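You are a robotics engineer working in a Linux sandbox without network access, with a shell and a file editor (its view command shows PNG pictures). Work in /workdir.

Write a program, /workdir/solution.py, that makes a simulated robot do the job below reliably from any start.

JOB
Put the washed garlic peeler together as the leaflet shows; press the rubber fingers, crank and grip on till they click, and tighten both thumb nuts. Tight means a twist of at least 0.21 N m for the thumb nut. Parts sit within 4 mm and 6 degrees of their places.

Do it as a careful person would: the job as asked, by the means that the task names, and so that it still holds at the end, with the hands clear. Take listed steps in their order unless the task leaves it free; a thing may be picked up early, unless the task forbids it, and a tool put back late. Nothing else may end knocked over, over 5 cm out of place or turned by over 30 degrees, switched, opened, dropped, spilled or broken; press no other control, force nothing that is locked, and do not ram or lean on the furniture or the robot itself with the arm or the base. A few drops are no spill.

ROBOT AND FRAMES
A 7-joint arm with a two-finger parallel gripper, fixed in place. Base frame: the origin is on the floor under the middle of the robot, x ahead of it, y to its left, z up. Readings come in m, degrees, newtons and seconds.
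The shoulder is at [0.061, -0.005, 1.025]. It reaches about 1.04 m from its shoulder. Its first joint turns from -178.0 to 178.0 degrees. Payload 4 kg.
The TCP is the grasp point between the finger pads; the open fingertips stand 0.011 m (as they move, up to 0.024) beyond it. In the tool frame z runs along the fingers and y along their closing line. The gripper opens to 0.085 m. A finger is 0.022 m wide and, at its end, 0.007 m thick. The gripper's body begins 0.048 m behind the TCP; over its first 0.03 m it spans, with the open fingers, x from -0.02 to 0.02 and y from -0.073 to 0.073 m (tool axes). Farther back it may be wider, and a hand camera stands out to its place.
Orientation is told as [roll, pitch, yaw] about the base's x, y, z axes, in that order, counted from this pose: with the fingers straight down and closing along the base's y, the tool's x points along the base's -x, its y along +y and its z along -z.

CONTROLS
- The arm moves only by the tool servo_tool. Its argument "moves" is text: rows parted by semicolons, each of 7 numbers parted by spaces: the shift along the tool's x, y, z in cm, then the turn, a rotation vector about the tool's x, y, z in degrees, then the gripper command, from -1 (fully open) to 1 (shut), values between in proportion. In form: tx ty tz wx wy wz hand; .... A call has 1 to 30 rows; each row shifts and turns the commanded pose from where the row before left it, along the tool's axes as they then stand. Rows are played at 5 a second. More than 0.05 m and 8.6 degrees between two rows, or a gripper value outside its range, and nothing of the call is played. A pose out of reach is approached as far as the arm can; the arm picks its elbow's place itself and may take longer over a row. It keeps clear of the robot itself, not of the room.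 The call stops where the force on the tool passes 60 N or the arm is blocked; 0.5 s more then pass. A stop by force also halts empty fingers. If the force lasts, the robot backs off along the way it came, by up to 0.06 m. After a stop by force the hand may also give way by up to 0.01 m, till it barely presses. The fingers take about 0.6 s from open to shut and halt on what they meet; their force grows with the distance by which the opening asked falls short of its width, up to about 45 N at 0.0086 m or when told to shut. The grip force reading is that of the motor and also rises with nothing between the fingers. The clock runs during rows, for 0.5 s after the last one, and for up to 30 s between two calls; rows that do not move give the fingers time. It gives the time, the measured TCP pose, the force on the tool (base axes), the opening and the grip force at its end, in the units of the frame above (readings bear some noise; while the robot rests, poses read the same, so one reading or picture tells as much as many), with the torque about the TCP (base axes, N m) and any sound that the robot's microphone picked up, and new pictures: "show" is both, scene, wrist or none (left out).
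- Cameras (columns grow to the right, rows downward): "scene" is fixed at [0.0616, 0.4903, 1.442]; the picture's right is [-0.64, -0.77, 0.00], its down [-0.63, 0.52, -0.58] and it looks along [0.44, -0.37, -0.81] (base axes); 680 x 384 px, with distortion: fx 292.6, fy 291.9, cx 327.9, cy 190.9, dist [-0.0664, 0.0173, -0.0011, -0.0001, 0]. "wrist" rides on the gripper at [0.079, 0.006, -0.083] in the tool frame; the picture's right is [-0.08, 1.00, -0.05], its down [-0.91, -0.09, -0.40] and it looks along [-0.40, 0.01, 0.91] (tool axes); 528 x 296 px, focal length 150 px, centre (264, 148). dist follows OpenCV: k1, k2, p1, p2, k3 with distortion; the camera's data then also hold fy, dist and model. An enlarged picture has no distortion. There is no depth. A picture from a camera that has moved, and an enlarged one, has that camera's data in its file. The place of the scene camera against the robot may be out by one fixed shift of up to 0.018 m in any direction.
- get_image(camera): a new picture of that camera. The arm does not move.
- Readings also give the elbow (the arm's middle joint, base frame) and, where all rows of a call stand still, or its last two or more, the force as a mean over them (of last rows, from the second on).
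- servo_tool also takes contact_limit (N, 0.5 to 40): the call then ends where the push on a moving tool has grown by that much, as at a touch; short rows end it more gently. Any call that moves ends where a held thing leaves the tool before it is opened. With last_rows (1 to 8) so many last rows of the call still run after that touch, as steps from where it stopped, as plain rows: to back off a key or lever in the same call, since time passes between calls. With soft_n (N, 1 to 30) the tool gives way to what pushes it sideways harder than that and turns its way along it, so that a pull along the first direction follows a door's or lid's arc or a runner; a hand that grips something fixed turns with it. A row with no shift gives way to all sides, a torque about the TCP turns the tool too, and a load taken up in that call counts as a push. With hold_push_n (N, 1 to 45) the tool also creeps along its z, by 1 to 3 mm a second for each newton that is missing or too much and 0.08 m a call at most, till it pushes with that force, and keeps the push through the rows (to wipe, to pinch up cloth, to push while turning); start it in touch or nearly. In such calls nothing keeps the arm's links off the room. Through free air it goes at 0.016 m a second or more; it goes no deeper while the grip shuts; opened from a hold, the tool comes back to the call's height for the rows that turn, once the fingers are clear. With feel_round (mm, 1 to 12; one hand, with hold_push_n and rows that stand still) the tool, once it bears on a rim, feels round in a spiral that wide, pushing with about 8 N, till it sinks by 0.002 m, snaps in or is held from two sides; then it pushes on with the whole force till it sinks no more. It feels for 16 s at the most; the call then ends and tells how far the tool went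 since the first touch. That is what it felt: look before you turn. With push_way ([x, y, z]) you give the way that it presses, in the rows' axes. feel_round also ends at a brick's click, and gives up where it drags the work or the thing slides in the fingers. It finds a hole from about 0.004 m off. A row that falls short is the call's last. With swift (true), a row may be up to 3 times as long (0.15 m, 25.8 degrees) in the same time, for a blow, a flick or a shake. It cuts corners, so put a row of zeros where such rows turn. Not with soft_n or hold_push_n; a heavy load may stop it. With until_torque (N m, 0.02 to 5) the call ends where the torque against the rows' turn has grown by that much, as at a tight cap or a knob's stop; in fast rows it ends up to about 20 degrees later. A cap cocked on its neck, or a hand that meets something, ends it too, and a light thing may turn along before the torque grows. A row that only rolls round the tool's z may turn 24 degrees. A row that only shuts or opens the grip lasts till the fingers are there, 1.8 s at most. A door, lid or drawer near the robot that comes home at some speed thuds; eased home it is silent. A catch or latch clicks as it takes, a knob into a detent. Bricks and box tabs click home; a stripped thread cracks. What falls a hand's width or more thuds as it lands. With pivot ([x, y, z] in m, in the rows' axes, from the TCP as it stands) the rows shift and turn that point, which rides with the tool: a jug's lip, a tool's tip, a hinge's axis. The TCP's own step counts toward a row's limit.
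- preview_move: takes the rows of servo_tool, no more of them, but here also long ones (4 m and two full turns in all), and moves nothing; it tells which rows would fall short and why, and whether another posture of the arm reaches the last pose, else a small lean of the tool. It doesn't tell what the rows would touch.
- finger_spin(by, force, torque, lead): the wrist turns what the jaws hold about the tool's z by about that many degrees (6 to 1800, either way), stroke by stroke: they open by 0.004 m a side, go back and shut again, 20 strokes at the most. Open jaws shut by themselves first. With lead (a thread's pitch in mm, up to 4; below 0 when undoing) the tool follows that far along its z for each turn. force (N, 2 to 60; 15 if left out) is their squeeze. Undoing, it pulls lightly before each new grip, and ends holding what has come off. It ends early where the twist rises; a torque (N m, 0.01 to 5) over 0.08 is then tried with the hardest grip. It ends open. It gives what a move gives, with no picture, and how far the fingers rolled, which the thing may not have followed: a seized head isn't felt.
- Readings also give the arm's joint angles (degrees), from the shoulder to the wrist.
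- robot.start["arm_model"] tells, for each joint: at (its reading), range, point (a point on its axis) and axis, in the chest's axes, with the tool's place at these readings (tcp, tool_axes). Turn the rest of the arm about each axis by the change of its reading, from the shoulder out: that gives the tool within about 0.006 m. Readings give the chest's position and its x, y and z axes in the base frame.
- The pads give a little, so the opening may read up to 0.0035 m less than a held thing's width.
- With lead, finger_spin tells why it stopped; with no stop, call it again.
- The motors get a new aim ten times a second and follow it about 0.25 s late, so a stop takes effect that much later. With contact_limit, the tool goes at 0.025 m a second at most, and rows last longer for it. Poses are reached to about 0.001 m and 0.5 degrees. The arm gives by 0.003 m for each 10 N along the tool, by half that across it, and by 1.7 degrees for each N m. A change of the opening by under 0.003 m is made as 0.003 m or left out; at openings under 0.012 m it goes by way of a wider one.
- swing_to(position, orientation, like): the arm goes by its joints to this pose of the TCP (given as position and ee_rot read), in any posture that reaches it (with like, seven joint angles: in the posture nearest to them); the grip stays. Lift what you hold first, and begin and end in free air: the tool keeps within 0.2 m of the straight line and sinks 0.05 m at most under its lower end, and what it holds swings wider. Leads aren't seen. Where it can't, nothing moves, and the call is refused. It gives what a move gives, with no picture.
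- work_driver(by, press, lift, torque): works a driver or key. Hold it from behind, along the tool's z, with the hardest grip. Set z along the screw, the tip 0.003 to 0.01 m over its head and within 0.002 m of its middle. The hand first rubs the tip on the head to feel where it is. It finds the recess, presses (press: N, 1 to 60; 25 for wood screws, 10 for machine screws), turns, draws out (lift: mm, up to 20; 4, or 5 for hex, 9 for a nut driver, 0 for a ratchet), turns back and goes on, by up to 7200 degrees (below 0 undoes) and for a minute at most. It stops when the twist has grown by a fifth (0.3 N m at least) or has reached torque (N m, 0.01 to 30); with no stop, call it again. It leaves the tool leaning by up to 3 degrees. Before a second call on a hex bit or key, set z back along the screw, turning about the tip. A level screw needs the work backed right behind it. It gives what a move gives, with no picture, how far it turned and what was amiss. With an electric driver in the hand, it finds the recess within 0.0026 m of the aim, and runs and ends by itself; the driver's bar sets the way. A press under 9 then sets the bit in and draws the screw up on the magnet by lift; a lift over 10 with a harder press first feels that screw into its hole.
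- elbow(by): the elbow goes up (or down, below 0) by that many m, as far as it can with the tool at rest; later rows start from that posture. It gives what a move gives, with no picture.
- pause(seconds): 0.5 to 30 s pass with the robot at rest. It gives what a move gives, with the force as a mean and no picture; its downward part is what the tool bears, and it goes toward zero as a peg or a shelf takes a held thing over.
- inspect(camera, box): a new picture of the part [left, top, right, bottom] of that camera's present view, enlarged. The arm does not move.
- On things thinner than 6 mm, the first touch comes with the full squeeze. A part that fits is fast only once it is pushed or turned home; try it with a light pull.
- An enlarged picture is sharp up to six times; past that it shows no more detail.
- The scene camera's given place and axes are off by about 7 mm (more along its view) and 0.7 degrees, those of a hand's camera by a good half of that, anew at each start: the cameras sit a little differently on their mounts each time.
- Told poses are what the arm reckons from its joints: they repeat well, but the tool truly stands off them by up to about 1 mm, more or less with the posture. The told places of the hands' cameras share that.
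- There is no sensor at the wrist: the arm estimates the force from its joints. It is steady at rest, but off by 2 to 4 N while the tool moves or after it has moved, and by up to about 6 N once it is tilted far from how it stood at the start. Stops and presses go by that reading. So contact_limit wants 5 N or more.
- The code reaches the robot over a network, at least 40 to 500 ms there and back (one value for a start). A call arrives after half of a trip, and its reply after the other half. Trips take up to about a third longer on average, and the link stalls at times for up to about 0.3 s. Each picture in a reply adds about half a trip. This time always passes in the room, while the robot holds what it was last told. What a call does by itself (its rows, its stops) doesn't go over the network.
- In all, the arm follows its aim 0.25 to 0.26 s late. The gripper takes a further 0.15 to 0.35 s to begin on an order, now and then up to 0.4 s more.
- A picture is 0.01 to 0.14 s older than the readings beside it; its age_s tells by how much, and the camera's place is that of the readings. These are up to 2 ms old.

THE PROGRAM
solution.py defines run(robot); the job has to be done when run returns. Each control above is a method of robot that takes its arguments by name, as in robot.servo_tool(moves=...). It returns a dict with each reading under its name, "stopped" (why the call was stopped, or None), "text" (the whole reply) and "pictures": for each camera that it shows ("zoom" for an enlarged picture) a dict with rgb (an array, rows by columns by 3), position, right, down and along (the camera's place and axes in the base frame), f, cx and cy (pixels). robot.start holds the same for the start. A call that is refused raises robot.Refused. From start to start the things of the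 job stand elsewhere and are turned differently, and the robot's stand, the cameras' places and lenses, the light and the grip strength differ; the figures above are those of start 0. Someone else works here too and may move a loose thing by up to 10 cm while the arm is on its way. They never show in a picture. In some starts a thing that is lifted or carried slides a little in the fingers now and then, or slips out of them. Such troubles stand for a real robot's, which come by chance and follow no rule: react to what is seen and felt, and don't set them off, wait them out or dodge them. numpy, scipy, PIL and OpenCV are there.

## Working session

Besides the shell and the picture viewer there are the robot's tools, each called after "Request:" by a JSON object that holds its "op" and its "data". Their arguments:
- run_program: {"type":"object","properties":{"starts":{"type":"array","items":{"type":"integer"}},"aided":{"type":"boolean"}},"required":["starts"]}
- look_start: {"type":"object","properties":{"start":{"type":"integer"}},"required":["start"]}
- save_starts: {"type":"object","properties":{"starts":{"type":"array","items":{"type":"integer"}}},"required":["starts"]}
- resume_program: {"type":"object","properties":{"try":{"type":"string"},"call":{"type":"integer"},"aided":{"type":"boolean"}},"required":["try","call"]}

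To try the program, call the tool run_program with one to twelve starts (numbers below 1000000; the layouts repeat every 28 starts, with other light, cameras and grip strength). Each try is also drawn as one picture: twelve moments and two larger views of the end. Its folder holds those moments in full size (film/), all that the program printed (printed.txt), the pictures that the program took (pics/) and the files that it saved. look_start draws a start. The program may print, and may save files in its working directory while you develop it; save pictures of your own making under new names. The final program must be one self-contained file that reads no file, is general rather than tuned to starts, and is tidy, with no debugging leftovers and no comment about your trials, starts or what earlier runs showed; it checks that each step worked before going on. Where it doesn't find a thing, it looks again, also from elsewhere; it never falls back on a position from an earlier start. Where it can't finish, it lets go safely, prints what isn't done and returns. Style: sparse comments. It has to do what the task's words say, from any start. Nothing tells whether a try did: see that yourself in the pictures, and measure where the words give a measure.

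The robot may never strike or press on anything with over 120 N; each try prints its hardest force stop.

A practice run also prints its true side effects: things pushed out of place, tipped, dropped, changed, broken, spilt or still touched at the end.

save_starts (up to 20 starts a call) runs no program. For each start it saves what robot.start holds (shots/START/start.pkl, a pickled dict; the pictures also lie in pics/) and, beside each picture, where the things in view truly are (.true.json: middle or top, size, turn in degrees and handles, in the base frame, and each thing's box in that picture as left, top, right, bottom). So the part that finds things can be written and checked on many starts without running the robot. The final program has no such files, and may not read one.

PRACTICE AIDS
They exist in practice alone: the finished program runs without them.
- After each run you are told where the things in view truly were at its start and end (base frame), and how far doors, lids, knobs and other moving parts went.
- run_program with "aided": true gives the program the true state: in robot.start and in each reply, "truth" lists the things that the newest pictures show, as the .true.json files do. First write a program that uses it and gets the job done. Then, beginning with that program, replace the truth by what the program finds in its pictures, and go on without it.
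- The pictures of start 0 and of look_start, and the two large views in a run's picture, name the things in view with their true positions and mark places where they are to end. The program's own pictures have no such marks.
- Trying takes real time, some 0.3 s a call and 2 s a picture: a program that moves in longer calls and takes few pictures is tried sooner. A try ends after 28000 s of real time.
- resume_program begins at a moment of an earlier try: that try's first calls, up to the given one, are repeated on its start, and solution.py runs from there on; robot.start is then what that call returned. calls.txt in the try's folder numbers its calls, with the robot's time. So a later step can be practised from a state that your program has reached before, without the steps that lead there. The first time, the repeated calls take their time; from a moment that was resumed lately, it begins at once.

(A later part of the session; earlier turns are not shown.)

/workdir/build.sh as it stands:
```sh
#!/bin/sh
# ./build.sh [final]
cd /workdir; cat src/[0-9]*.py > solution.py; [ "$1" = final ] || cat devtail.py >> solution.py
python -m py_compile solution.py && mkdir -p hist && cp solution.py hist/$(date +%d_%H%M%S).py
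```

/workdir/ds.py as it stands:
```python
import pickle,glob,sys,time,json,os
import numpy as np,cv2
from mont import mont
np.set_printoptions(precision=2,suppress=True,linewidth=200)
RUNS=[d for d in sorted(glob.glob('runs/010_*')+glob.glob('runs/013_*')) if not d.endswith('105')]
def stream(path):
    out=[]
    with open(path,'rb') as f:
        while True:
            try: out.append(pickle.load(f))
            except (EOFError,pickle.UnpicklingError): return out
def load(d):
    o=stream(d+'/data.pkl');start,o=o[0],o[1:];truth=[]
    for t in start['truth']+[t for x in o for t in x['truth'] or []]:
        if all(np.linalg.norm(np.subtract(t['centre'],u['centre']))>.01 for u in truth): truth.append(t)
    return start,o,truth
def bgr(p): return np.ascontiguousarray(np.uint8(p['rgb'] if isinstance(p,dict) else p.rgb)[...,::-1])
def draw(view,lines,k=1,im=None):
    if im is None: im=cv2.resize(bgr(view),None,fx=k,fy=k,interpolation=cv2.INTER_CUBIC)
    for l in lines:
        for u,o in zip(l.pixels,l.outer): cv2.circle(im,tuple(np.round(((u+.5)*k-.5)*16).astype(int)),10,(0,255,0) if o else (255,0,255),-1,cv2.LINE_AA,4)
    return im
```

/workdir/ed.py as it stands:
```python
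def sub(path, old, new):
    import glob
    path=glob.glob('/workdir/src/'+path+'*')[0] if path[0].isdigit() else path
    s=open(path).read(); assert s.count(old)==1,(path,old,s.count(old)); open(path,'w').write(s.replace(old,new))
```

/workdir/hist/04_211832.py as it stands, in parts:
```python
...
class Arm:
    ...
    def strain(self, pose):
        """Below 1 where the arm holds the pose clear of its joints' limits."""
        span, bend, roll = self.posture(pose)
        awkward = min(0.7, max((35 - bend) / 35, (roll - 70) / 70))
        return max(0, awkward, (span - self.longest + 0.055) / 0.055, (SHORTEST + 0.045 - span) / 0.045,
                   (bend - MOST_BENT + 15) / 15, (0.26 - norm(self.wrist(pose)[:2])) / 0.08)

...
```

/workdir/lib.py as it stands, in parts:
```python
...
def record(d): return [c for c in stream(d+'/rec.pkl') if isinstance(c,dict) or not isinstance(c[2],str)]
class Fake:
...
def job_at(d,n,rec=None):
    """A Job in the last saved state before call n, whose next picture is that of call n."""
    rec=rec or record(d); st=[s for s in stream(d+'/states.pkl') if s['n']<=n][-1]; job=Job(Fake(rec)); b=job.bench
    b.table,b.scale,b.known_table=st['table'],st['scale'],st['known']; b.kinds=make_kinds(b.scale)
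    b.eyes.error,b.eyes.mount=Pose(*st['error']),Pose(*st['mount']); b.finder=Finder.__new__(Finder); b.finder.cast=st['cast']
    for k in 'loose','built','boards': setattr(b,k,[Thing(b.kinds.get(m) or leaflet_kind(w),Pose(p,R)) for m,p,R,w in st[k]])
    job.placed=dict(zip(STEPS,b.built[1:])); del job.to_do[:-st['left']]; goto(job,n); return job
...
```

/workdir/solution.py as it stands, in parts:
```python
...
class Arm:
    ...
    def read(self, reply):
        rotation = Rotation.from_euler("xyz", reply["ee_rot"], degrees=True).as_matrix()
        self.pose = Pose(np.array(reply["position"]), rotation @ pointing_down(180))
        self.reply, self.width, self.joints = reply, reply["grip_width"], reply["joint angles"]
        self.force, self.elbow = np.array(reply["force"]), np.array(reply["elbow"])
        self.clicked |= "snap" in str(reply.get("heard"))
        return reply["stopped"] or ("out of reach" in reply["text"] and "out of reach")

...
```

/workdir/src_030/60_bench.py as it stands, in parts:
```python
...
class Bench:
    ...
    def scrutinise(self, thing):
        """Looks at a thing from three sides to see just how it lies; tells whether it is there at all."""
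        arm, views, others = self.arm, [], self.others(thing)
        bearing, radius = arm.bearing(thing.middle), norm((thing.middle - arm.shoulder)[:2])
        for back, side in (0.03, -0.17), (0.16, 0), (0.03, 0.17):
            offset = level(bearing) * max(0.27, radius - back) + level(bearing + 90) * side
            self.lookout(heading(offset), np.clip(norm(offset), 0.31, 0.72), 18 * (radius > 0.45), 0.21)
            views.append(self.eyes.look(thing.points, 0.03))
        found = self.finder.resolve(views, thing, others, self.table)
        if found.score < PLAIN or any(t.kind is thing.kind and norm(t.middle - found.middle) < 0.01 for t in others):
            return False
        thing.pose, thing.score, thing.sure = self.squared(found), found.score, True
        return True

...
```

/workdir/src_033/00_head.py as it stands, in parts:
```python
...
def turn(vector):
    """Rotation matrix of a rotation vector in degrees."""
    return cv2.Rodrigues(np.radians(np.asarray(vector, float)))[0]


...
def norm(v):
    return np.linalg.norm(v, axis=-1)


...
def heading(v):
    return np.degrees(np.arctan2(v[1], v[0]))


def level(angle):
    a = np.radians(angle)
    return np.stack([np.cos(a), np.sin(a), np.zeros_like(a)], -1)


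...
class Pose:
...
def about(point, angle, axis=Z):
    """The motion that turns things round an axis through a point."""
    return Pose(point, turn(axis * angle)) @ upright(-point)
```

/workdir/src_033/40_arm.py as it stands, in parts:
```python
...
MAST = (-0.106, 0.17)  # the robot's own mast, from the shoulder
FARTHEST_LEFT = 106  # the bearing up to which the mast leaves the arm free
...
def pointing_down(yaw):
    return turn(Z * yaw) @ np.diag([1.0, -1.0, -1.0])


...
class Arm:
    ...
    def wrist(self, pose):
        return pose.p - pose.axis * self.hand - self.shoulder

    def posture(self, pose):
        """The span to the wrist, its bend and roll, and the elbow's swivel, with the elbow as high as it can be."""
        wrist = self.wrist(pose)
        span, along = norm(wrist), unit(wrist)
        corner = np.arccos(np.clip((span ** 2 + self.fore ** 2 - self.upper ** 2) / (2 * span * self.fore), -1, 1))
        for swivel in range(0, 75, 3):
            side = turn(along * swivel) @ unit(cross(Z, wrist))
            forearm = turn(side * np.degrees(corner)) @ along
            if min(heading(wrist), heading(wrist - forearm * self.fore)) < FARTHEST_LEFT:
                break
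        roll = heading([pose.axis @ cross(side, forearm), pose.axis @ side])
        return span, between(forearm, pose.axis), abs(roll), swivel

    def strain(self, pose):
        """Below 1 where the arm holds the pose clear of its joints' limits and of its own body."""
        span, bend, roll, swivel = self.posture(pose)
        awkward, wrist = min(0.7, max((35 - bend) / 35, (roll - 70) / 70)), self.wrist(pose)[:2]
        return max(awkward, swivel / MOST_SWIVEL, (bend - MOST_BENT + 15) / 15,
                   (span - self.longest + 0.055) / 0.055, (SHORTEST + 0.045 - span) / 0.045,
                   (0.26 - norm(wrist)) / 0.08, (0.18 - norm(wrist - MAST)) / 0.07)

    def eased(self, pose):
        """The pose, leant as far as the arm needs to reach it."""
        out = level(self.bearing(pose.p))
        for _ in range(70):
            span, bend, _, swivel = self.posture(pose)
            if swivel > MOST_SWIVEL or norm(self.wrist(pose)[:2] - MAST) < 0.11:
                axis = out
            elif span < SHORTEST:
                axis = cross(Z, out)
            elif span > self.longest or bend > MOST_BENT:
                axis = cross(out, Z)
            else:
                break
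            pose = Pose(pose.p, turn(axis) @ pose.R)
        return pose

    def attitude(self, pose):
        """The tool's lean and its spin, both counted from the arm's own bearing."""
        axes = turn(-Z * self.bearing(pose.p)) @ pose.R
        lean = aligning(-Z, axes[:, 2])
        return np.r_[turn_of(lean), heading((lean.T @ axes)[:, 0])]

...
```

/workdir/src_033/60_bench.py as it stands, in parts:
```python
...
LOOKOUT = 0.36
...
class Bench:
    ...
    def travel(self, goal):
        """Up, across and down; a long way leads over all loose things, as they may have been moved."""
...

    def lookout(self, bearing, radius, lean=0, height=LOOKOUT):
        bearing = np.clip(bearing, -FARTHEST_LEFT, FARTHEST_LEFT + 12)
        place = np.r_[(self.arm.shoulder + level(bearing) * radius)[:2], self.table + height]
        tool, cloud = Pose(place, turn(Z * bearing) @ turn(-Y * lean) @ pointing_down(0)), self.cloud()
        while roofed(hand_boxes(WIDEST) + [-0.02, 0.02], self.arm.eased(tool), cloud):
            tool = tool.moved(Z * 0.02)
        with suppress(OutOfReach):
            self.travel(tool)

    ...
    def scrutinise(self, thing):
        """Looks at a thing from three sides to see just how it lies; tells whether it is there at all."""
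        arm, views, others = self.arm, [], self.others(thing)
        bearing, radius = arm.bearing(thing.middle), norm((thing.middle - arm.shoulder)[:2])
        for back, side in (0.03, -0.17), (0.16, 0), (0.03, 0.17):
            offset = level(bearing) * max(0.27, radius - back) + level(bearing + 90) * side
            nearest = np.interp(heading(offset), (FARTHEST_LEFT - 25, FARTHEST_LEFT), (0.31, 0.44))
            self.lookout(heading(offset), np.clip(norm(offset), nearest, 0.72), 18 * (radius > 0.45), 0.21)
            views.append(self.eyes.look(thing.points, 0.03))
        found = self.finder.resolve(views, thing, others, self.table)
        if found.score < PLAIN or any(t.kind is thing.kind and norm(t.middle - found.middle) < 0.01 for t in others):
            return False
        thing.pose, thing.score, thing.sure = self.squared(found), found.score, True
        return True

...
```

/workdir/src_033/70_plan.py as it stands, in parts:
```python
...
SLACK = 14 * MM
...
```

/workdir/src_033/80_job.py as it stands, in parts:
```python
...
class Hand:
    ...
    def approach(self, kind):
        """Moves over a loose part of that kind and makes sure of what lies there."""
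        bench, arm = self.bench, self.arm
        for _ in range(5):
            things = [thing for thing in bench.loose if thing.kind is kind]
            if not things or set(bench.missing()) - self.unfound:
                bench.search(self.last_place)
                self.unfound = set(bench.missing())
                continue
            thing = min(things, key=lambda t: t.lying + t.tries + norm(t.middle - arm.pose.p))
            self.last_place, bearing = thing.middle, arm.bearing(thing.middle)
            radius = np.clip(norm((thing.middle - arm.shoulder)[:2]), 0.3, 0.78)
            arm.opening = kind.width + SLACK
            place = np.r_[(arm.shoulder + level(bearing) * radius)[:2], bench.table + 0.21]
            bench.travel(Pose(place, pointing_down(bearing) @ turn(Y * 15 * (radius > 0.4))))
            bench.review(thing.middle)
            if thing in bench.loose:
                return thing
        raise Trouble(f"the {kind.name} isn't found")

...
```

```bash
cd /workdir && export OMP_NUM_THREADS=1 && python - <<'E'
from ed import sub
sub('60', '''    def lookout(self, bearing, radius, lean=0, height=LOOKOUT):
        bearing = np.clip(bearing, -FARTHEST_LEFT, FARTHEST_LEFT + 12)
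        place = np.r_[(self.arm.shoulder + level(bearing) * radius)[:2], self.table + height]
        tool, cloud = Pose(place, turn(Z * bearing) @ turn(-Y * lean) @ pointing_down(0)), self.cloud()
        while roofed''', '''    def lookout(self, bearing, radius, lean=0, height=LOOKOUT):
        """Brings the camera over a spot of the table; beside the mast it looks at that spot from farther out."""
        bearing = np.clip(bearing, -FARTHEST_LEFT, FARTHEST_LEFT + 12)
        spot = np.r_[(self.arm.shoulder + level(bearing) * radius)[:2], self.table]
        tool, cloud = Pose(spot + Z * height, pointing_down(bearing) @ turn(Y * lean)), self.cloud()
        while self.arm.mast_gap(tool) < 0.21:
            tool = about(spot, 1, level(bearing + 90)) @ tool
        while roofed''')
sub('60', '''            nearest = np.interp(heading(offset), (FARTHEST_LEFT - 25, FARTHEST_LEFT), (0.31, 0.44))
            self.lookout(heading(offset), np.clip(norm(offset), nearest, 0.72)''', '''            self.lookout(heading(offset), np.clip(norm(offset), 0.31, 0.72)''')
sub('40', '''    def posture(self, pose):''', '''    def mast_gap(self, pose):
        return norm(self.wrist(pose)[:2] - MAST)

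    def posture(self, pose):''')
sub('40', '''        awkward, wrist = min(0.7, max((35 - bend) / 35, (roll - 70) / 70)), self.wrist(pose)[:2]
''', '''        awkward = min(0.7, max((35 - bend) / 35, (roll - 70) / 70))
''')
sub('40', "(0.26 - norm(wrist)) / 0.08, (0.18 - norm(wrist - MAST)) / 0.07)", "(0.26 - norm(self.wrist(pose)[:2])) / 0.08, (0.18 - self.mast_gap(pose)) / 0.07)")
sub('40', "or norm(self.wrist(pose)[:2] - MAST) < 0.11:", "or self.mast_gap(pose) < 0.11:")
sub('80', '''            self.last_place, bearing = thing.middle, arm.bearing(thing.middle)
            radius = np.clip(norm((thing.middle - arm.shoulder)[:2]), 0.3, 0.78)
            arm.opening = kind.width + SLACK
            place = np.r_[(arm.shoulder + level(bearing) * radius)[:2], bench.table + 0.21]
            bench.travel(Pose(place, pointing_down(bearing) @ turn(Y * 15 * (radius > 0.4))))
''', '''            self.last_place, arm.opening = thing.middle, kind.width + SLACK
            radius = np.clip(norm((thing.middle - arm.shoulder)[:2]), 0.3, 0.78)
            bench.lookout(arm.bearing(thing.middle), radius, 15 * (radius > 0.4), 0.21)
''')
E
./build.sh; cat lib.py; python - <<'E'
from lib import *
job=job_at('runs/033_start234',95)
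job=job[0] if isinstance(job,tuple) else job
b=job.bench; arm=b.arm
got=[]
b.travel=lambda t: got.append(t)
for args in [(118,.35),(118,.43,20),(107,.44,18,.21),(107,.31,18,.21),(80,.31,18,.21),(60,.31,18,.21),(90,.35),(86,.4),(118,.55,20),(0,.3,0,.21)]:
    b.lookout(*args); t=got[-1]
    print(args,'r%.2f h%.2f'%(norm((t.p-arm.shoulder)[:2]),t.p[2]-b.table),arm.attitude(t).round(),'gap %.2f'%arm.mast_gap(t),np.round(arm.posture(t),2))
E
```

```text
from ds import *
exec(compile(''.join(open(f).read() for f in sorted(glob.glob('/workdir/src/[0-9]*.py'))),'sol','exec'))
def record(d): return [c for c in stream(d+'/rec.pkl') if isinstance(c,dict) or not isinstance(c[2],str)]
class Fake:
    Refused=KeyError
    def __init__(s,rec): s.rec,s.start,s.n=rec,rec[0],0
    def inspect(s,**k):
        p=s.rec[s.n][2]['pictures']['zoom']; return {'pictures':{'zoom':dict(p,rgb=cv2.imdecode(p['rgb'],1))}}
def job_at(d,n,rec=None):
    """A Job in the last saved state before call n, whose next picture is that of call n."""
    rec=rec or record(d); st=[s for s in stream(d+'/states.pkl') if s['n']<=n][-1]; job=Job(Fake(rec)); b=job.bench
    b.table,b.scale,b.known_table=st['table'],st['scale'],st['known']; b.kinds=make_kinds(b.scale)
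    b.eyes.error,b.eyes.mount=Pose(*st['error']),Pose(*st['mount']); b.finder=Finder.__new__(Finder); b.finder.cast=st['cast']
    for k in 'loose','built','boards': setattr(b,k,[Thing(b.kinds.get(m) or leaflet_kind(w),Pose(p,R)) for m,p,R,w in st[k]])
    job.placed=dict(zip(STEPS,b.built[1:])); del job.to_do[:-st['left']]; goto(job,n); return job
def goto(job,n):
    r=job.bench.robot; r.n=n; job.arm.read([c[2] for c in r.rec[1:n+1] if c[0] not in('inspect','get_image')][-1]); job.arm.aim=job.arm.pose; job.arm.opening=job.arm.width
def samples(d,only=None):
    """Scrutiny samples: dict with job, views, thing, others, found, truth."""
    rec=record(d);job=job_at(d,10**6 if 0 else next(iter(stream(d+'/states.pkl')))['n'],rec);b=job.bench
    un=lambda t:Thing(b.kinds.get(t[0]) or leaflet_kind(t[3]),Pose(t[1],t[2]))
    for s in stream(d+'/samples.pkl'):
        if only and s['n'] not in only: continue
        V=[]
        for n in [n for n in range(1,s['n']+1) if rec[n][0]=='inspect'][-3:]: goto(job,n);V.append(b.eyes.overview())
        yield dict(s,job=job,views=V,thing=un(s['thing']),found=un(s['found']),others=list(map(un,s['others'])),d=d)
def strip(s,t=None,h=200):
    t=t or s['found'];out=[]
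    for v in s['views']:
        im=draw(v,[outline(v,[t],s['others'])[::2]]);u=v.project(t.middle);r=max(30,int(1.2*norm(v.project(t.points)-u).max())+25);r=min(r,400)
        out.append(cv2.warpAffine(im,np.float32([[h/2/r,0,h/2-u[0]*h/2/r],[0,h/2/r,h/2-u[1]*h/2/r]]),(h,h)))
    im=np.hstack(out);cv2.putText(im,'%s:%d %s'%(s['d'][-3:],s['n'],t.kind.name),(2,16),0,.55,(0,255,255),1);return im
(118, 0.35) r0.39 h0.36 [ 0.  6.  0. -0.] gap 0.22 [ 0.57 93.03  3.95  6.  ]
(118, 0.43, 20) r0.48 h0.36 [ -0. -12.   0.  -0.] gap 0.22 [ 0.57 73.71  5.37  6.  ]
(107, 0.44, 18, 0.21) r0.46 h0.21 [  0. -12.   0.   0.] gap 0.21 [ 0.46 46.55  3.92  3.  ]
(107, 0.31, 18, 0.21) r0.39 h0.20 [ 0.  3.  0. -0.] gap 0.21 [ 0.46 60.61  2.9   3.  ]
(80, 0.31, 18, 0.21) r0.35 h0.21 [-0. -7.  0. -0.] gap 0.21 [ 0.39 48.15  0.    0.  ]
(60, 0.31, 18, 0.21) r0.31 h0.21 [  0. -18.   0.  -0.] gap 0.21 [ 0.31 34.67  0.    0.  ]
(90, 0.35) r0.36 h0.36 [ 0.  1.  0. -0.] gap 0.22 [ 0.53 86.56  0.    0.  ]
(86, 0.4) r0.40 h0.36 [0. 0. 0. 0.] gap 0.27 [ 0.56 86.7   0.    0.  ]
(118, 0.55, 20) r0.55 h0.36 [ -0. -20.   0.   0.] gap 0.24 [ 0.58 65.97  9.25  9.  ]
(0, 0.3, 0, 0.21) r0.30 h0.21 [0. 0. 0. 0.] gap 0.44 [ 0.39 56.13  0.    0.  ]
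```

```bash
cd /workdir && rm -rf src_035 && cp -r src src_035 && grep -c "mast_gap" solution.py
```

```text
4
```

Request:
{"op": "run_program", "data": {"starts": [430,458,486,245,246,247,248,249,250,251,252,253]}}

```text
start 430: the program ran to its end; ended at 1618 s after 794 calls; force stops 0; side effects: none; picture: runs/035_start430/film.png
truly, at the start (base frame, m): peeler base middle [0.098, 0.496, 0.803], turned 3.0 degrees; skin pan middle [-0.146, 0.532, 0.76], turned 122.0 degrees; thrust collar middle [-0.331, 0.511, 0.755], turned -179.0 degrees; rotor middle [-0.154, 0.336, 0.799], turned -4.0 degrees; peeler drum middle [0.24, 0.675, 0.785], turned -171.0 degrees; peeler lid middle [0.303, 0.454, 0.761], turned 176.0 degrees; brass bush middle [0.154, 0.372, 0.758], turned 144.0 degrees; feed stopper middle [0.371, 0.579, 0.761], turned -174.0 degrees; rubber finger middle [0.071, 0.606, 0.757], turned 165.0 degrees; rubber finger middle [-0.316, 0.586, 0.757], turned -93.0 degrees; rubber finger middle [-0.279, 0.495, 0.757], turned 11.0 degrees; rubber finger middle [0.08, 0.374, 0.757], turned -5.0 degrees; rubber finger middle [0.04, 0.664, 0.757], turned -62.0 degrees; rubber finger middle [-0.047, 0.318, 0.757], turned -89.0 degrees; thumb nut middle [-0.094, 0.413, 0.756], turned -173.0 degrees; thumb nut middle [0.054, 0.316, 0.756], turned -65.0 degrees
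truly, at the end (base frame, m): peeler base middle [0.099, 0.496, 0.803], turned 3.0 degrees; skin pan middle [0.098, 0.496, 0.773], turned -118.0 degrees; rotor middle [0.098, 0.496, 0.835], turned 1.0 degrees; peeler drum middle [0.098, 0.497, 0.801], turned -156.0 degrees; peeler lid middle [0.099, 0.496, 0.847], turned -177.0 degrees; brass bush middle [0.098, 0.496, 0.844], turned -168.0 degrees; feed stopper middle [0.097, 0.534, 0.858], turned -129.0 degrees; thumb nut middle [0.021, 0.492, 0.848], turned -114.0 degrees; thumb nut middle [0.176, 0.499, 0.848], turned 28.0 degrees; crank middle [0.07, 0.496, 0.883], turned 180.0 degrees; crank grip middle [0.043, 0.496, 0.895], turned 111.0 degrees
Trying again: the arm was stopped on its way: stopped in row 21: the held thing left the tool; the commanded pose is now the measured one
The peeler is together and both nuts are tight.

start 458: the program ran to its end; ended at 1546 s after 776 calls; force stops 0; side effects: none; picture: runs/035_start458/film.png
truly, at the start (base frame, m): peeler base middle [0.098, 0.496, 0.803], turned 3.0 degrees; skin pan middle [-0.146, 0.532, 0.76], turned 122.0 degrees; thrust collar middle [-0.331, 0.511, 0.755], turned -179.0 degrees; rotor middle [-0.154, 0.336, 0.799], turned -4.0 degrees; peeler drum middle [0.24, 0.675, 0.785], turned -171.0 degrees; peeler lid middle [0.303, 0.454, 0.761], turned 176.0 degrees; brass bush middle [0.154, 0.372, 0.758], turned 144.0 degrees; feed stopper middle [0.371, 0.579, 0.761], turned -174.0 degrees; rubber finger middle [0.071, 0.606, 0.757], turned 165.0 degrees; rubber finger middle [-0.316, 0.586, 0.757], turned -93.0 degrees; rubber finger middle [-0.279, 0.495, 0.757], turned 11.0 degrees; rubber finger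 middle [0.08, 0.374, 0.757], turned -5.0 degrees; rubber finger middle [0.04, 0.664, 0.757], turned -62.0 degrees; rubber finger middle [-0.047, 0.318, 0.757], turned -89.0 degrees; thumb nut middle [-0.094, 0.413, 0.756], turned -173.0 degrees; thumb nut middle [0.054, 0.316, 0.756], turned -65.0 degrees
truly, at the end (base frame, m): peeler base middle [0.098, 0.496, 0.803], turned 3.0 degrees; skin pan middle [0.098, 0.495, 0.773], turned -118.0 degrees; peeler drum middle [0.097, 0.496, 0.801], turned -156.0 degrees; peeler lid middle [0.098, 0.496, 0.847], turned -177.0 degrees; brass bush middle [0.097, 0.496, 0.844], turned 159.0 degrees; feed stopper middle [0.096, 0.534, 0.858], turned -114.0 degrees; thumb nut middle [0.02, 0.492, 0.848], turned -111.0 degrees; thumb nut middle [0.176, 0.499, 0.848], turned 27.0 degrees; crank middle [0.069, 0.496, 0.883], turned -180.0 degrees; crank grip middle [0.042, 0.496, 0.894], turned 143.0 degrees
The peeler is together and both nuts are tight.

start 486: the program ran to its end; ended at 1557 s after 790 calls; force stops 0; side effects: none; picture: runs/035_start486/film.png
truly, at the start (base frame, m): peeler base middle [0.098, 0.496, 0.803], turned 3.0 degrees; skin pan middle [-0.146, 0.532, 0.76], turned 122.0 degrees; thrust collar middle [-0.331, 0.51, 0.755], turned -179.0 degrees; rotor middle [-0.154, 0.336, 0.799], turned -4.0 degrees; peeler drum middle [0.24, 0.675, 0.785], turned -171.0 degrees; peeler lid middle [0.303, 0.454, 0.761], turned 176.0 degrees; brass bush middle [0.154, 0.372, 0.758], turned 144.0 degrees; feed stopper middle [0.371, 0.579, 0.761], turned -174.0 degrees; rubber finger middle [0.07, 0.606, 0.757], turned 165.0 degrees; rubber finger middle [-0.317, 0.586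, 0.757], turned -93.0 degrees; rubber finger middle [-0.279, 0.495, 0.757], turned 11.0 degrees; rubber finger middle [0.08, 0.374, 0.757], turned -5.0 degrees; rubber finger middle [0.04, 0.664, 0.757], turned -62.0 degrees; rubber finger middle [-0.047, 0.318, 0.757], turned -89.0 degrees; thumb nut middle [-0.094, 0.413, 0.756], turned -173.0 degrees; thumb nut middle [0.054, 0.316, 0.756], turned -65.0 degrees
truly, at the end (base frame, m): peeler base middle [0.098, 0.496, 0.803], turned 3.0 degrees; skin pan middle [0.098, 0.496, 0.773], turned -133.0 degrees; rotor middle [0.097, 0.495, 0.835], turned 2.0 degrees; peeler drum middle [0.098, 0.496, 0.801], turned -156.0 degrees; peeler lid middle [0.098, 0.495, 0.847], turned -177.0 degrees; brass bush middle [0.097, 0.496, 0.844], turned -170.0 degrees; feed stopper middle [0.096, 0.533, 0.858], turned 171.0 degrees; thumb nut middle [0.02, 0.492, 0.848], turned -104.0 degrees; thumb nut middle [0.176, 0.499, 0.848], turned 24.0 degrees; crank middle [0.069, 0.495, 0.883], turned -179.0 degrees; crank grip middle [0.042, 0.494, 0.894], turned 106.0 degrees
The peeler is together and both nuts are tight.

start 245: the program ran to its end; ended at 1693 s after 805 calls; force stops 0; side effects: none; picture: runs/035_start245/film.png
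truly, at the start (base frame, m): peeler base middle [0.553, 0.372, 0.798], turned -5.0 degrees; skin pan middle [0.368, 0.553, 0.751], turned 154.0 degrees; thrust collar middle [0.209, 0.506, 0.746], turned -41.0 degrees; rotor middle [0.912, 0.242, 0.793], turned 112.0 degrees; peeler drum middle [0.136, 0.431, 0.777], turned -104.0 degrees; peeler lid middle [0.598, 0.019, 0.752], turned -37.0 degrees; brass bush middle [0.266, 0.657, 0.748], turned -171.0 degrees; feed stopper middle [0.359, 0.396, 0.752], turned 47.0 degrees; rubber finger middle [0.723, 0.06, 0.748], turned 25.0 degrees; rubber finger middle [0.459, 0.172, 0.748], turned -4.0 degrees; rubber finger middle [0.65, 0.172, 0.748], turned -8.0 degrees; rubber finger middle [0.421, 0.217, 0.748], turned 0.0 degrees; rubber finger middle [0.184, 0.553, 0.748], turned -78.0 degrees; rubber finger middle [0.272, 0.593, 0.748], turned 163.0 degrees; thumb nut middle [0.057, 0.544, 0.747], turned -127.0 degrees; thumb nut middle [0.339, 0.729, 0.747], turned 66.0 degrees
truly, at the end (base frame, m): peeler base middle [0.553, 0.372, 0.798], turned -5.0 degrees; skin pan middle [0.553, 0.371, 0.765], turned 154.0 degrees; rotor middle [0.552, 0.372, 0.831], turned 115.0 degrees; peeler drum middle [0.554, 0.372, 0.795], turned -134.0 degrees; peeler lid middle [0.553, 0.372, 0.845], turned 175.0 degrees; brass bush middle [0.552, 0.372, 0.842], turned -80.0 degrees; feed stopper middle [0.557, 0.412, 0.857], turned 47.0 degrees; thumb nut middle [0.637, 0.364, 0.846], turned 6.0 degrees; thumb nut middle [0.47, 0.379, 0.846], turned -90.0 degrees; crank middle [0.522, 0.375, 0.883], turned 174.0 degrees; crank grip middle [0.493, 0.379, 0.896], turned 94.0 degrees
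The peeler is together and both nuts are tight.

start 246: the program ran to its end; ended at 1705 s after 765 calls; force stops 0; side effects: none; picture: runs/035_start246/film.png
truly, at the start (base frame, m): peeler base middle [0.468, 0.302, 0.795], turned -32.0 degrees; skin pan middle [0.353, 0.595, 0.751], turned -58.0 degrees; thrust collar middle [0.841, 0.232, 0.746], turned 82.0 degrees; rotor middle [0.833, 0.347, 0.791], turned 143.0 degrees; peeler drum middle [0.138, 0.525, 0.776], turned 49.0 degrees; peeler lid middle [0.559, 0.097, 0.752], turned -91.0 degrees; brass bush middle [0.633, 0.435, 0.749], turned 25.0 degrees; feed stopper middle [0.184, 0.42, 0.752], turned -26.0 degrees; rubber finger middle [0.666, 0.24, 0.748], turned -45.0 degrees; rubber finger middle [0.435, 0.157, 0.748], turned 100.0 degrees; rubber finger middle [0.229, 0.633, 0.748], turned 112.0 degrees; rubber finger middle [0.275, 0.416, 0.748], turned 40.0 degrees; rubber finger middle [0.231, 0.351, 0.748], turned -179.0 degrees; rubber finger middle [0.283, 0.498, 0.748], turned 127.0 degrees; thumb nut middle [0.604, 0.509, 0.747], turned -20.0 degrees; thumb nut middle [0.546, 0.452, 0.747], turned 51.0 degrees
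truly, at the end (base frame, m): peeler base middle [0.468, 0.302, 0.795], turned -32.0 degrees; skin pan middle [0.468, 0.302, 0.764], turned -88.0 degrees; rotor middle [0.469, 0.301, 0.827], turned 132.0 degrees; peeler drum middle [0.469, 0.303, 0.793], turned 33.0 degrees; peeler lid middle [0.469, 0.302, 0.84], turned -32.0 degrees; brass bush middle [0.469, 0.301, 0.837], turned 72.0 degrees; feed stopper middle [0.449, 0.27, 0.851], turned 64.0 degrees; thumb nut middle [0.535, 0.259, 0.841], turned -126.0 degrees; thumb nut middle [0.401, 0.344, 0.841], turned -26.0 degrees; crank middle [0.494, 0.285, 0.876], turned -32.0 degrees; crank grip middle [0.518, 0.271, 0.887], turned -58.0 degrees
Trying again: the grip isn't where it was seen
The peeler is together and both nuts are tight.

start 247: the program ran to its end; ended at 1495 s after 754 calls; force stops 0; side effects: none; picture: runs/035_start247/film.png
truly, at the start (base frame, m): peeler base middle [0.512, -0.047, 0.797], turned -84.0 degrees; skin pan middle [0.401, -0.391, 0.754], turned -135.0 degrees; thrust collar middle [0.359, -0.014, 0.749], turned 125.0 degrees; rotor middle [0.571, -0.28, 0.793], turned -39.0 degrees; peeler drum middle [0.359, 0.344, 0.778], turned 97.0 degrees; peeler lid middle [0.501, 0.175, 0.754], turned 159.0 degrees; brass bush middle [0.295, -0.055, 0.751], turned -47.0 degrees; feed stopper middle [0.606, -0.394, 0.754], turned 13.0 degrees; rubber finger middle [0.375, -0.118, 0.75], turned 60.0 degrees; rubber finger middle [0.386, 0.183, 0.75], turned -113.0 degrees; rubber finger middle [0.469, -0.195, 0.75], turned -154.0 degrees; rubber finger middle [0.535, 0.422, 0.75], turned 177.0 degrees; rubber finger middle [0.28, 0.093, 0.75],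 turned 163.0 degrees; rubber finger middle [0.647, 0.058, 0.75], turned 29.0 degrees; thumb nut middle [0.614, 0.348, 0.75], turned -171.0 degrees; thumb nut middle [0.63, 0.231, 0.75], turned -167.0 degrees
truly, at the end (base frame, m): peeler base middle [0.512, -0.047, 0.797], turned -84.0 degrees; skin pan middle [0.512, -0.047, 0.767], turned -90.0 degrees; rotor middle [0.512, -0.046, 0.828], turned -50.0 degrees; peeler drum middle [0.513, -0.047, 0.795], turned 112.0 degrees; peeler lid middle [0.512, -0.047, 0.841], turned 96.0 degrees; brass bush middle [0.512, -0.046, 0.838], turned -89.0 degrees; feed stopper middle [0.55, -0.042, 0.852], turned 118.0 degrees; thumb nut middle [0.52, -0.124, 0.842], turned -6.0 degrees; thumb nut middle [0.503, 0.031, 0.842], turned 52.0 degrees; crank middle [0.509, -0.018, 0.876], turned 95.0 degrees; crank grip middle [0.507, 0.009, 0.888], turned -166.0 degrees
Trying again: the arm was stopped on its way: out of reach
Trying again: the arm was stopped on its way: stopped in row 12: the held thing left the tool; the commanded pose is now the measured one
Trying again: the arm was stopped on its way: stopped in row 3: the held thing left the tool; the commanded pose is now the measured one
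The peeler is together and both nuts are tight.

start 248: the program ran to its end; ended at 1401 s after 707 calls; force stops 0; side effects: none; picture: runs/035_start248/film.png
truly, at the start (base frame, m): peeler base middle [0.426, -0.168, 0.797], turned -81.0 degrees; skin pan middle [0.275, -0.434, 0.753], turned -92.0 degrees; thrust collar middle [0.528, 0.011, 0.748], turned -66.0 degrees; rotor middle [0.354, 0.139, 0.793], turned 8.0 degrees; peeler drum middle [0.466, -0.381, 0.778], turned -87.0 degrees; peeler lid middle [0.576, 0.085, 0.754], turned -59.0 degrees; brass bush middle [0.558, -0.112, 0.751], turned 9.0 degrees; feed stopper middle [0.406, -0.519, 0.754], turned 54.0 degrees; rubber finger middle [0.558, 0.195, 0.75], turned -171.0 degrees; rubber finger middle [0.538, -0.279, 0.75], turned 173.0 degrees; rubber finger middle [0.315, -0.092, 0.75], turned 94.0 degrees; rubber finger middle [0.463, 0.133, 0.75], turned -50.0 degrees; rubber finger middle [0.608, -0.091, 0.75], turned -89.0 degrees; rubber finger middle [0.318, 0.017, 0.75], turned 18.0 degrees; thumb nut middle [0.414, 0.234, 0.749], turned -175.0 degrees; thumb nut middle [0.368, 0.027, 0.749], turned -127.0 degrees
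truly, at the end (base frame, m): peeler base middle [0.426, -0.168, 0.797], turned -81.0 degrees; skin pan middle [0.426, -0.169, 0.766], turned -137.0 degrees; rotor middle [0.426, -0.168, 0.829], turned 14.0 degrees; peeler drum middle [0.426, -0.17, 0.795], turned -58.0 degrees; peeler lid middle [0.426, -0.168, 0.841], turned 99.0 degrees; brass bush middle [0.426, -0.167, 0.838], turned 25.0 degrees; feed stopper middle [0.463, -0.163, 0.853], turned 82.0 degrees; thumb nut middle [0.437, -0.246, 0.842], turned -168.0 degrees; thumb nut middle [0.414, -0.09, 0.842], turned -113.0 degrees; crank middle [0.422, -0.139, 0.877], turned 98.0 degrees; crank grip middle [0.418, -0.112, 0.889], turned 166.0 degrees; leaflet middle [0.781, -0.244, 0.876], turned -94.0 degrees
The peeler is together and both nuts are tight.

start 249: the program ran to its end; ended at 1470 s after 710 calls; force stops 0; side effects: none; picture: runs/035_start249/film.png
truly, at the start (base frame, m): peeler base middle [0.499, -0.079, 0.798], turned -106.0 degrees; skin pan middle [0.583, 0.163, 0.754], turned -7.0 degrees; thrust collar middle [0.419, 0.277, 0.75], turned 156.0 degrees; rotor middle [0.379, 0.186, 0.794], turned 97.0 degrees; peeler drum middle [0.521, -0.287, 0.779], turned -121.0 degrees; peeler lid middle [0.433, -0.431, 0.755], turned 4.0 degrees; brass bush middle [0.369, -0.181, 0.752], turned 129.0 degrees; feed stopper middle [0.684, -0.273, 0.755], turned -88.0 degrees; rubber finger middle [0.36, -0.098, 0.751], turned -111.0 degrees; rubber finger middle [0.662, -0.147, 0.751], turned 171.0 degrees; rubber finger middle [0.346, -0.033, 0.751], turned 174.0 degrees; rubber finger middle [0.55, 0.28, 0.751], turned -156.0 degrees; rubber finger middle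 [0.406, 0.414, 0.751], turned -117.0 degrees; rubber finger middle [0.629, 0.0, 0.751], turned 95.0 degrees; thumb nut middle [0.414, 0.037, 0.751], turned -43.0 degrees; thumb nut middle [0.322, 0.031, 0.751], turned 160.0 degrees
truly, at the end (base frame, m): peeler base middle [0.499, -0.079, 0.798], turned -106.0 degrees; skin pan middle [0.499, -0.08, 0.768], turned -83.0 degrees; rotor middle [0.499, -0.078, 0.83], turned 104.0 degrees; peeler drum middle [0.499, -0.08, 0.796], turned -46.0 degrees; peeler lid middle [0.499, -0.079, 0.843], turned 74.0 degrees; brass bush middle [0.499, -0.079, 0.84], turned 62.0 degrees; feed stopper middle [0.536, -0.09, 0.854], turned -28.0 degrees; thumb nut middle [0.521, -0.003, 0.844], turned -99.0 degrees; thumb nut middle [0.478, -0.155, 0.843], turned -177.0 degrees; crank middle [0.508, -0.051, 0.878], turned 72.0 degrees; crank grip middle [0.517, -0.025, 0.89], turned 166.0 degrees
The peeler is together and both nuts are tight.

start 250: the program ran to its end; ended at 1396 s after 724 calls; force stops 0; side effects: none; picture: runs/035_start250/film.png
truly, at the start (base frame, m): peeler base middle [0.581, 0.35, 0.795], turned -164.0 degrees; skin pan middle [0.539, 0.644, 0.749], turned -131.0 degrees; thrust collar middle [0.347, 0.36, 0.744], turned -173.0 degrees; rotor middle [0.322, 0.605, 0.791], turned -36.0 degrees; peeler drum middle [0.628, 0.146, 0.775], turned 118.0 degrees; peeler lid middle [0.397, 0.082, 0.75], turned -163.0 degrees; brass bush middle [0.436, 0.629, 0.746], turned -93.0 degrees; feed stopper middle [0.617, 0.545, 0.75], turned -7.0 degrees; rubber finger middle [0.408, 0.374, 0.746], turned 156.0 degrees; rubber finger middle [0.417, 0.451, 0.746], turned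 65.0 degrees; rubber finger middle [0.395, 0.726, 0.746], turned -122.0 degrees; rubber finger middle [0.335, 0.406, 0.746], turned 41.0 degrees; rubber finger middle [0.273, 0.422, 0.746], turned 63.0 degrees; rubber finger middle [0.409, 0.578, 0.746], turned -95.0 degrees; thumb nut middle [0.622, -0.064, 0.745], turned -26.0 degrees; thumb nut middle [0.451, 0.521, 0.745], turned 95.0 degrees
truly, at the end (base frame, m): peeler base middle [0.581, 0.35, 0.795], turned -164.0 degrees; skin pan middle [0.58, 0.35, 0.763], turned -57.0 degrees; rotor middle [0.58, 0.35, 0.828], turned -38.0 degrees; peeler drum middle [0.58, 0.35, 0.793], turned 178.0 degrees; peeler lid middle [0.58, 0.351, 0.842], turned -164.0 degrees; brass bush middle [0.58, 0.35, 0.838], turned 1.0 degrees; feed stopper middle [0.57, 0.389, 0.853], turned -98.0 degrees; rubber finger middle [0.61, 0.327, 0.795], turned -73.0 degrees; rubber finger middle [0.576, 0.313, 0.794], turned -135.0 degrees; rubber finger middle [0.546, 0.336, 0.794], turned -15.0 degrees; thumb nut middle [0.501, 0.327, 0.843], turned -102.0 degrees; thumb nut middle [0.66, 0.373, 0.843], turned 33.0 degrees; crank middle [0.551, 0.342, 0.879], turned -165.0 degrees; crank grip middle [0.523, 0.335, 0.892], turned -121.0 degrees
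The peeler is together and both nuts are tight.

start 251: the program ran to its end; ended at 1494 s after 734 calls; force stops 0; side effects: none; picture: runs/035_start251/film.png
truly, at the start (base frame, m): peeler base middle [0.414, 0.378, 0.792], turned 32.0 degrees; skin pan middle [0.319, 0.517, 0.748], turned -58.0 degrees; thrust collar middle [0.391, 0.583, 0.743], turned 57.0 degrees; rotor middle [0.173, 0.428, 0.788], turned 142.0 degrees; peeler drum middle [0.626, 0.375, 0.773], turned -57.0 degrees; peeler lid middle [0.525, 0.191, 0.749], turned 172.0 degrees; brass bush middle [0.106, 0.569, 0.746], turned 28.0 degrees; feed stopper middle [0.714, 0.253, 0.749], turned 21.0 degrees; rubber finger middle [0.261, 0.253, 0.745], turned -118.0 degrees; rubber finger middle [0.323, 0.645, 0.745], turned -36.0 degrees; rubber finger middle [0.615, 0.091, 0.745], turned -21.0 degrees; rubber finger middle [0.253, 0.597, 0.745], turned 161.0 degrees; rubber finger middle [0.321, 0.259, 0.745], turned 18.0 degrees; rubber finger middle [0.161, 0.539, 0.745], turned -41.0 degrees; thumb nut middle [0.312, 0.777, 0.744], turned 8.0 degrees; thumb nut middle [0.217, 0.706, 0.744], turned 72.0 degrees
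truly, at the end (base frame, m): peeler base middle [0.415, 0.378, 0.792], turned 32.0 degrees; skin pan middle [0.415, 0.378, 0.761], turned -13.0 degrees; rotor middle [0.414, 0.378, 0.825], turned 141.0 degrees; peeler drum middle [0.415, 0.379, 0.79], turned -73.0 degrees; peeler lid middle [0.414, 0.378, 0.837], turned -148.0 degrees; brass bush middle [0.414, 0.378, 0.834], turned 97.0 degrees; feed stopper middle [0.394, 0.41, 0.849], turned 100.0 degrees; thumb nut middle [0.347, 0.336, 0.838], turned 43.0 degrees; thumb nut middle [0.483, 0.42, 0.838], turned 111.0 degrees; crank middle [0.39, 0.363, 0.874], turned -148.0 degrees; crank grip middle [0.366, 0.348, 0.886], turned -61.0 degrees
The peeler is together and both nuts are tight.

start 252: the program ran to its end; ended at 1426 s after 775 calls; force stops 0; side effects: none; picture: runs/035_start252/film.png
truly, at the start (base frame, m): peeler base middle [0.507, 0.339, 0.793], turned -48.0 degrees; skin pan middle [0.455, 0.555, 0.748], turned -112.0 degrees; thrust collar middle [0.351, 0.449, 0.743], turned 113.0 degrees; rotor middle [0.311, 0.344, 0.789], turned -70.0 degrees; peeler drum middle [0.724, 0.243, 0.773], turned 131.0 degrees; peeler lid middle [0.63, 0.102, 0.749], turned 121.0 degrees; brass bush middle [0.686, 0.375, 0.745], turned -141.0 degrees; feed stopper middle [0.287, 0.621, 0.749], turned -111.0 degrees; rubber finger middle [0.787, -0.025, 0.744], turned 142.0 degrees; rubber finger middle [0.172, 0.44, 0.744], turned 137.0 degrees; rubber finger middle [0.175, 0.562, 0.744], turned -106.0 degrees; rubber finger middle [0.226, 0.483, 0.744], turned -146.0 degrees; rubber finger middle [0.312, 0.771, 0.744], turned 57.0 degrees; rubber finger middle [0.646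, 0.425, 0.744], turned 24.0 degrees; thumb nut middle [0.339, 0.211, 0.744], turned -86.0 degrees; thumb nut middle [0.274, 0.706, 0.744], turned 137.0 degrees
truly, at the end (base frame, m): peeler base middle [0.507, 0.339, 0.793], turned -48.0 degrees; skin pan middle [0.507, 0.339, 0.761], turned -142.0 degrees; rotor middle [0.507, 0.34, 0.826], turned -71.0 degrees; peeler drum middle [0.507, 0.338, 0.791], turned -139.0 degrees; peeler lid middle [0.507, 0.34, 0.839], turned 132.0 degrees; brass bush middle [0.507, 0.34, 0.836], turned -6.0 degrees; feed stopper middle [0.537, 0.366, 0.851], turned -66.0 degrees; rubber finger middle [0.471, 0.347, 0.792], turned 59.0 degrees; thumb nut middle [0.453, 0.4, 0.84], turned 98.0 degrees; thumb nut middle [0.561, 0.278, 0.84], turned -122.0 degrees; crank middle [0.487, 0.363, 0.876], turned 131.0 degrees; crank grip middle [0.469, 0.384, 0.889], turned -73.0 degrees
Trying again: the arm was stopped on its way: stopped in row 8: the held thing left the tool; the commanded pose is now the measured one
The peeler is together and both nuts are tight.

start 253: the program ran to its end; ended at 1402 s after 746 calls; force stops 0; side effects: none; picture: runs/035_start253/film.png
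truly, at the start (base frame, m): peeler base middle [0.435, 0.362, 0.804], turned 135.0 degrees; skin pan middle [0.596, 0.106, 0.758], turned -135.0 degrees; thrust collar middle [0.521, 0.525, 0.753], turned 145.0 degrees; rotor middle [0.695, 0.311, 0.8], turned -180.0 degrees; peeler drum middle [0.194, 0.416, 0.784], turned -48.0 degrees; peeler lid middle [0.313, 0.595, 0.759], turned 3.0 degrees; brass bush middle [0.361, 0.472, 0.756], turned 94.0 degrees; feed stopper middle [0.873, 0.289, 0.759], turned -142.0 degrees; rubber finger middle [0.416, 0.212, 0.755], turned -163.0 degrees; rubber finger middle [0.364, 0.739, 0.755], turned -104.0 degrees; rubber finger middle [0.436, 0.516, 0.755], turned 21.0 degrees; rubber finger middle [0.149, 0.603, 0.755], turned -87.0 degrees; rubber finger middle [0.273, 0.284, 0.755], turned -153.0 degrees; rubber finger middle [0.461, 0.656, 0.755], turned 0.0 degrees; thumb nut middle [0.57, 0.386, 0.754], turned 55.0 degrees; thumb nut middle [0.146, 0.645, 0.754], turned -14.0 degrees
truly, at the end (base frame, m): peeler base middle [0.435, 0.363, 0.804], turned 135.0 degrees; skin pan middle [0.435, 0.362, 0.772], turned -165.0 degrees; rotor middle [0.435, 0.362, 0.838], turned -177.0 degrees; peeler drum middle [0.435, 0.362, 0.802], turned -31.0 degrees; peeler lid middle [0.435, 0.362, 0.851], turned -45.0 degrees; brass bush middle [0.436, 0.362, 0.848], turned 172.0 degrees; feed stopper middle [0.408, 0.334, 0.863], turned -37.0 degrees; thumb nut middle [0.376, 0.421, 0.852], turned -33.0 degrees; thumb nut middle [0.493, 0.304, 0.852], turned -101.0 degrees; crank middle [0.457, 0.341, 0.888], turned -44.0 degrees; crank grip middle [0.477, 0.321, 0.901], turned -139.0 degrees
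The peeler is together and both nuts are tight.
```

```bash
cd /workdir && export OMP_NUM_THREADS=1 && python - <<'E'
from lib import *
for d in sorted(glob.glob('runs/035_start*')):
    rec=record(d); hits=[]; fmax=0; snaps=0; arm=Arm(Fake(rec)); gap=1
    for n,c in enumerate(rec[1:],1):
        if not isinstance(c[2],dict) or c[0] in('inspect','get_image'): continue
        t=c[2]['text']; fmax=max(fmax,norm(c[2]['force'])); snaps+=str(c[2].get('heard')).count('snap')
        if 'leant' in t or 'blocked' in t: hits.append(n)
        arm.read(c[2]); a,b=(arm.elbow-arm.shoulder)[:2],arm.wrist(arm.pose)[:2]; s=np.clip((MAST-a)@(b-a)/((b-a)@(b-a)),0,1); gap=min(gap,norm(a+s*(b-a)-MAST))
    print(d[-3:],hits,'Fmax %.0f'%fmax,'snaps',snaps,'gap %.3f'%gap)
E
grep -n -B5 -A6 "TROUBLE the arm was stopped on its way: out" runs/035_start247/log.txt | cut -c1-210; ./build.sh final; tail -5 solution.py; wc solution.py; grep -n "open(\|pickle\|truth\|STRESS\|print(" solution.py; grep -n "#" solution.py
```

```text
245 [] Fmax 43 snaps 8 gap 0.132
246 [] Fmax 46 snaps 8 gap 0.129
247 [] Fmax 44 snaps 8 gap 0.166
248 [] Fmax 48 snaps 8 gap 0.216
249 [] Fmax 48 snaps 8 gap 0.208
250 [] Fmax 44 snaps 8 gap 0.155
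251 [] Fmax 45 snaps 8 gap 0.117
252 [] Fmax 43 snaps 8 gap 0.116
253 [] Fmax 47 snaps 8 gap 0.093
430 [] Fmax 45 snaps 8 gap 0.084
458 [] Fmax 45 snaps 8 gap 0.084
486 [] Fmax 46 snaps 8 gap 0.086
86- 218  332.1 p062 grasp cost 2.7 att [-49. -35.   0. -54.] w15 r0.36
87- 219  336.6 p062    > servo_tool {} z814.7 F [-0.8, -1.1, -1.3] w29.2 out of reach, approached as far as the arm can: row 11 (row 11: the arm would meet the robot's body; short by 0.013 m and 7.0 degrees)
88- 220  338.4 p062    > elbow {'by': 0.4} z814.8 F [-1.1, -1.2, -1.7] w29.2 out of reach, approached as far as the arm can: row 1
89- 221  339.6 p062    > servo_tool {} z807.0 F [-2.0, -2.3, -1.2] w29.2 out of reach, approached as far as the arm can: row 1 (row 1: the arm would meet the robot's body; short by 0.005 m and 3.0 degrees)
90- 222  340.6 p062    > elbow {'by': 0.4} z806.7 F [-2.1, -2.1, -1.5] w29.2 out of reach, approached as far as the arm can: row 1
91: 223  344.5 p062 TROUBLE the arm was stopped on its way: out of reach
92- 226  347.2 p063 grasp cost 8.1 att [ 55. -23.   0.  68.] w15 r0.23
93- 228  355.0 p063    > elbow {'by': 0.4} z802.5 F [-0.6, -1.9, -0.7] w29.2 out of reach, approached as far as the arm can: row 1
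94- 230  356.0 p064 examine finger[280  95 750] tilt90 s0.87
95- 230  356.0 p064 grasp cost 3.0 att [-33.  31.   0.  47.] w15 r0.25
96- 233  362.1 p065 examine finger[280  94 750] tilt90 s0.97
97- 237  366.7 p066 check_hold finger change [0.5 0.1 0. ] [ 0. -0.  0.] score 0.42 w 12.8
        print(f"Stopped: {trouble}. Not done:", ", ".join(seat.name for seat in job.to_do))
    try:
        job.attempt(3, job.withdraw)
    except Trouble as trouble:
        print("The hand couldn't withdraw:", trouble)
  2136  12690 103964 solution.py
1867:                print("Trying again:", trouble)
2130:        print("The peeler is together and both nuts are tight.")
2132:        print(f"Stopped: {trouble}. Not done:", ", ".join(seat.name for seat in job.to_do))
2136:        print("The hand couldn't withdraw:", trouble)
111:# ---------------------------------------------------------------- solids
231:# ---------------------------------------------------------------- the parts
233:# Colours are logarithms: brightness, red over green, blue over yellow; then how far each may stray.
246:# Measures in mm of a full-size peeler.
369:# ---------------------------------------------------------------- pictures
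575:# ---------------------------------------------------------------- the arm
579:MAST = (-0.106, 0.17)  # the robot's own mast, from the shoulder
580:FARTHEST_LEFT = 106  # the bearing up to which the mast leaves the arm free
756:# ---------------------------------------------------------------- the hand and its camera
909:# ---------------------------------------------------------------- finding things
1129:# ---------------------------------------------------------------- what lies where
1131:WORK_DEPTH = 0.283  # rough guess of the table's depth under the shoulder, good only for aiming the first pictures
1396:# ---------------------------------------------------------------- planning grasps
1607:# ---------------------------------------------------------------- handling parts
1805:# ---------------------------------------------------------------- the job
```

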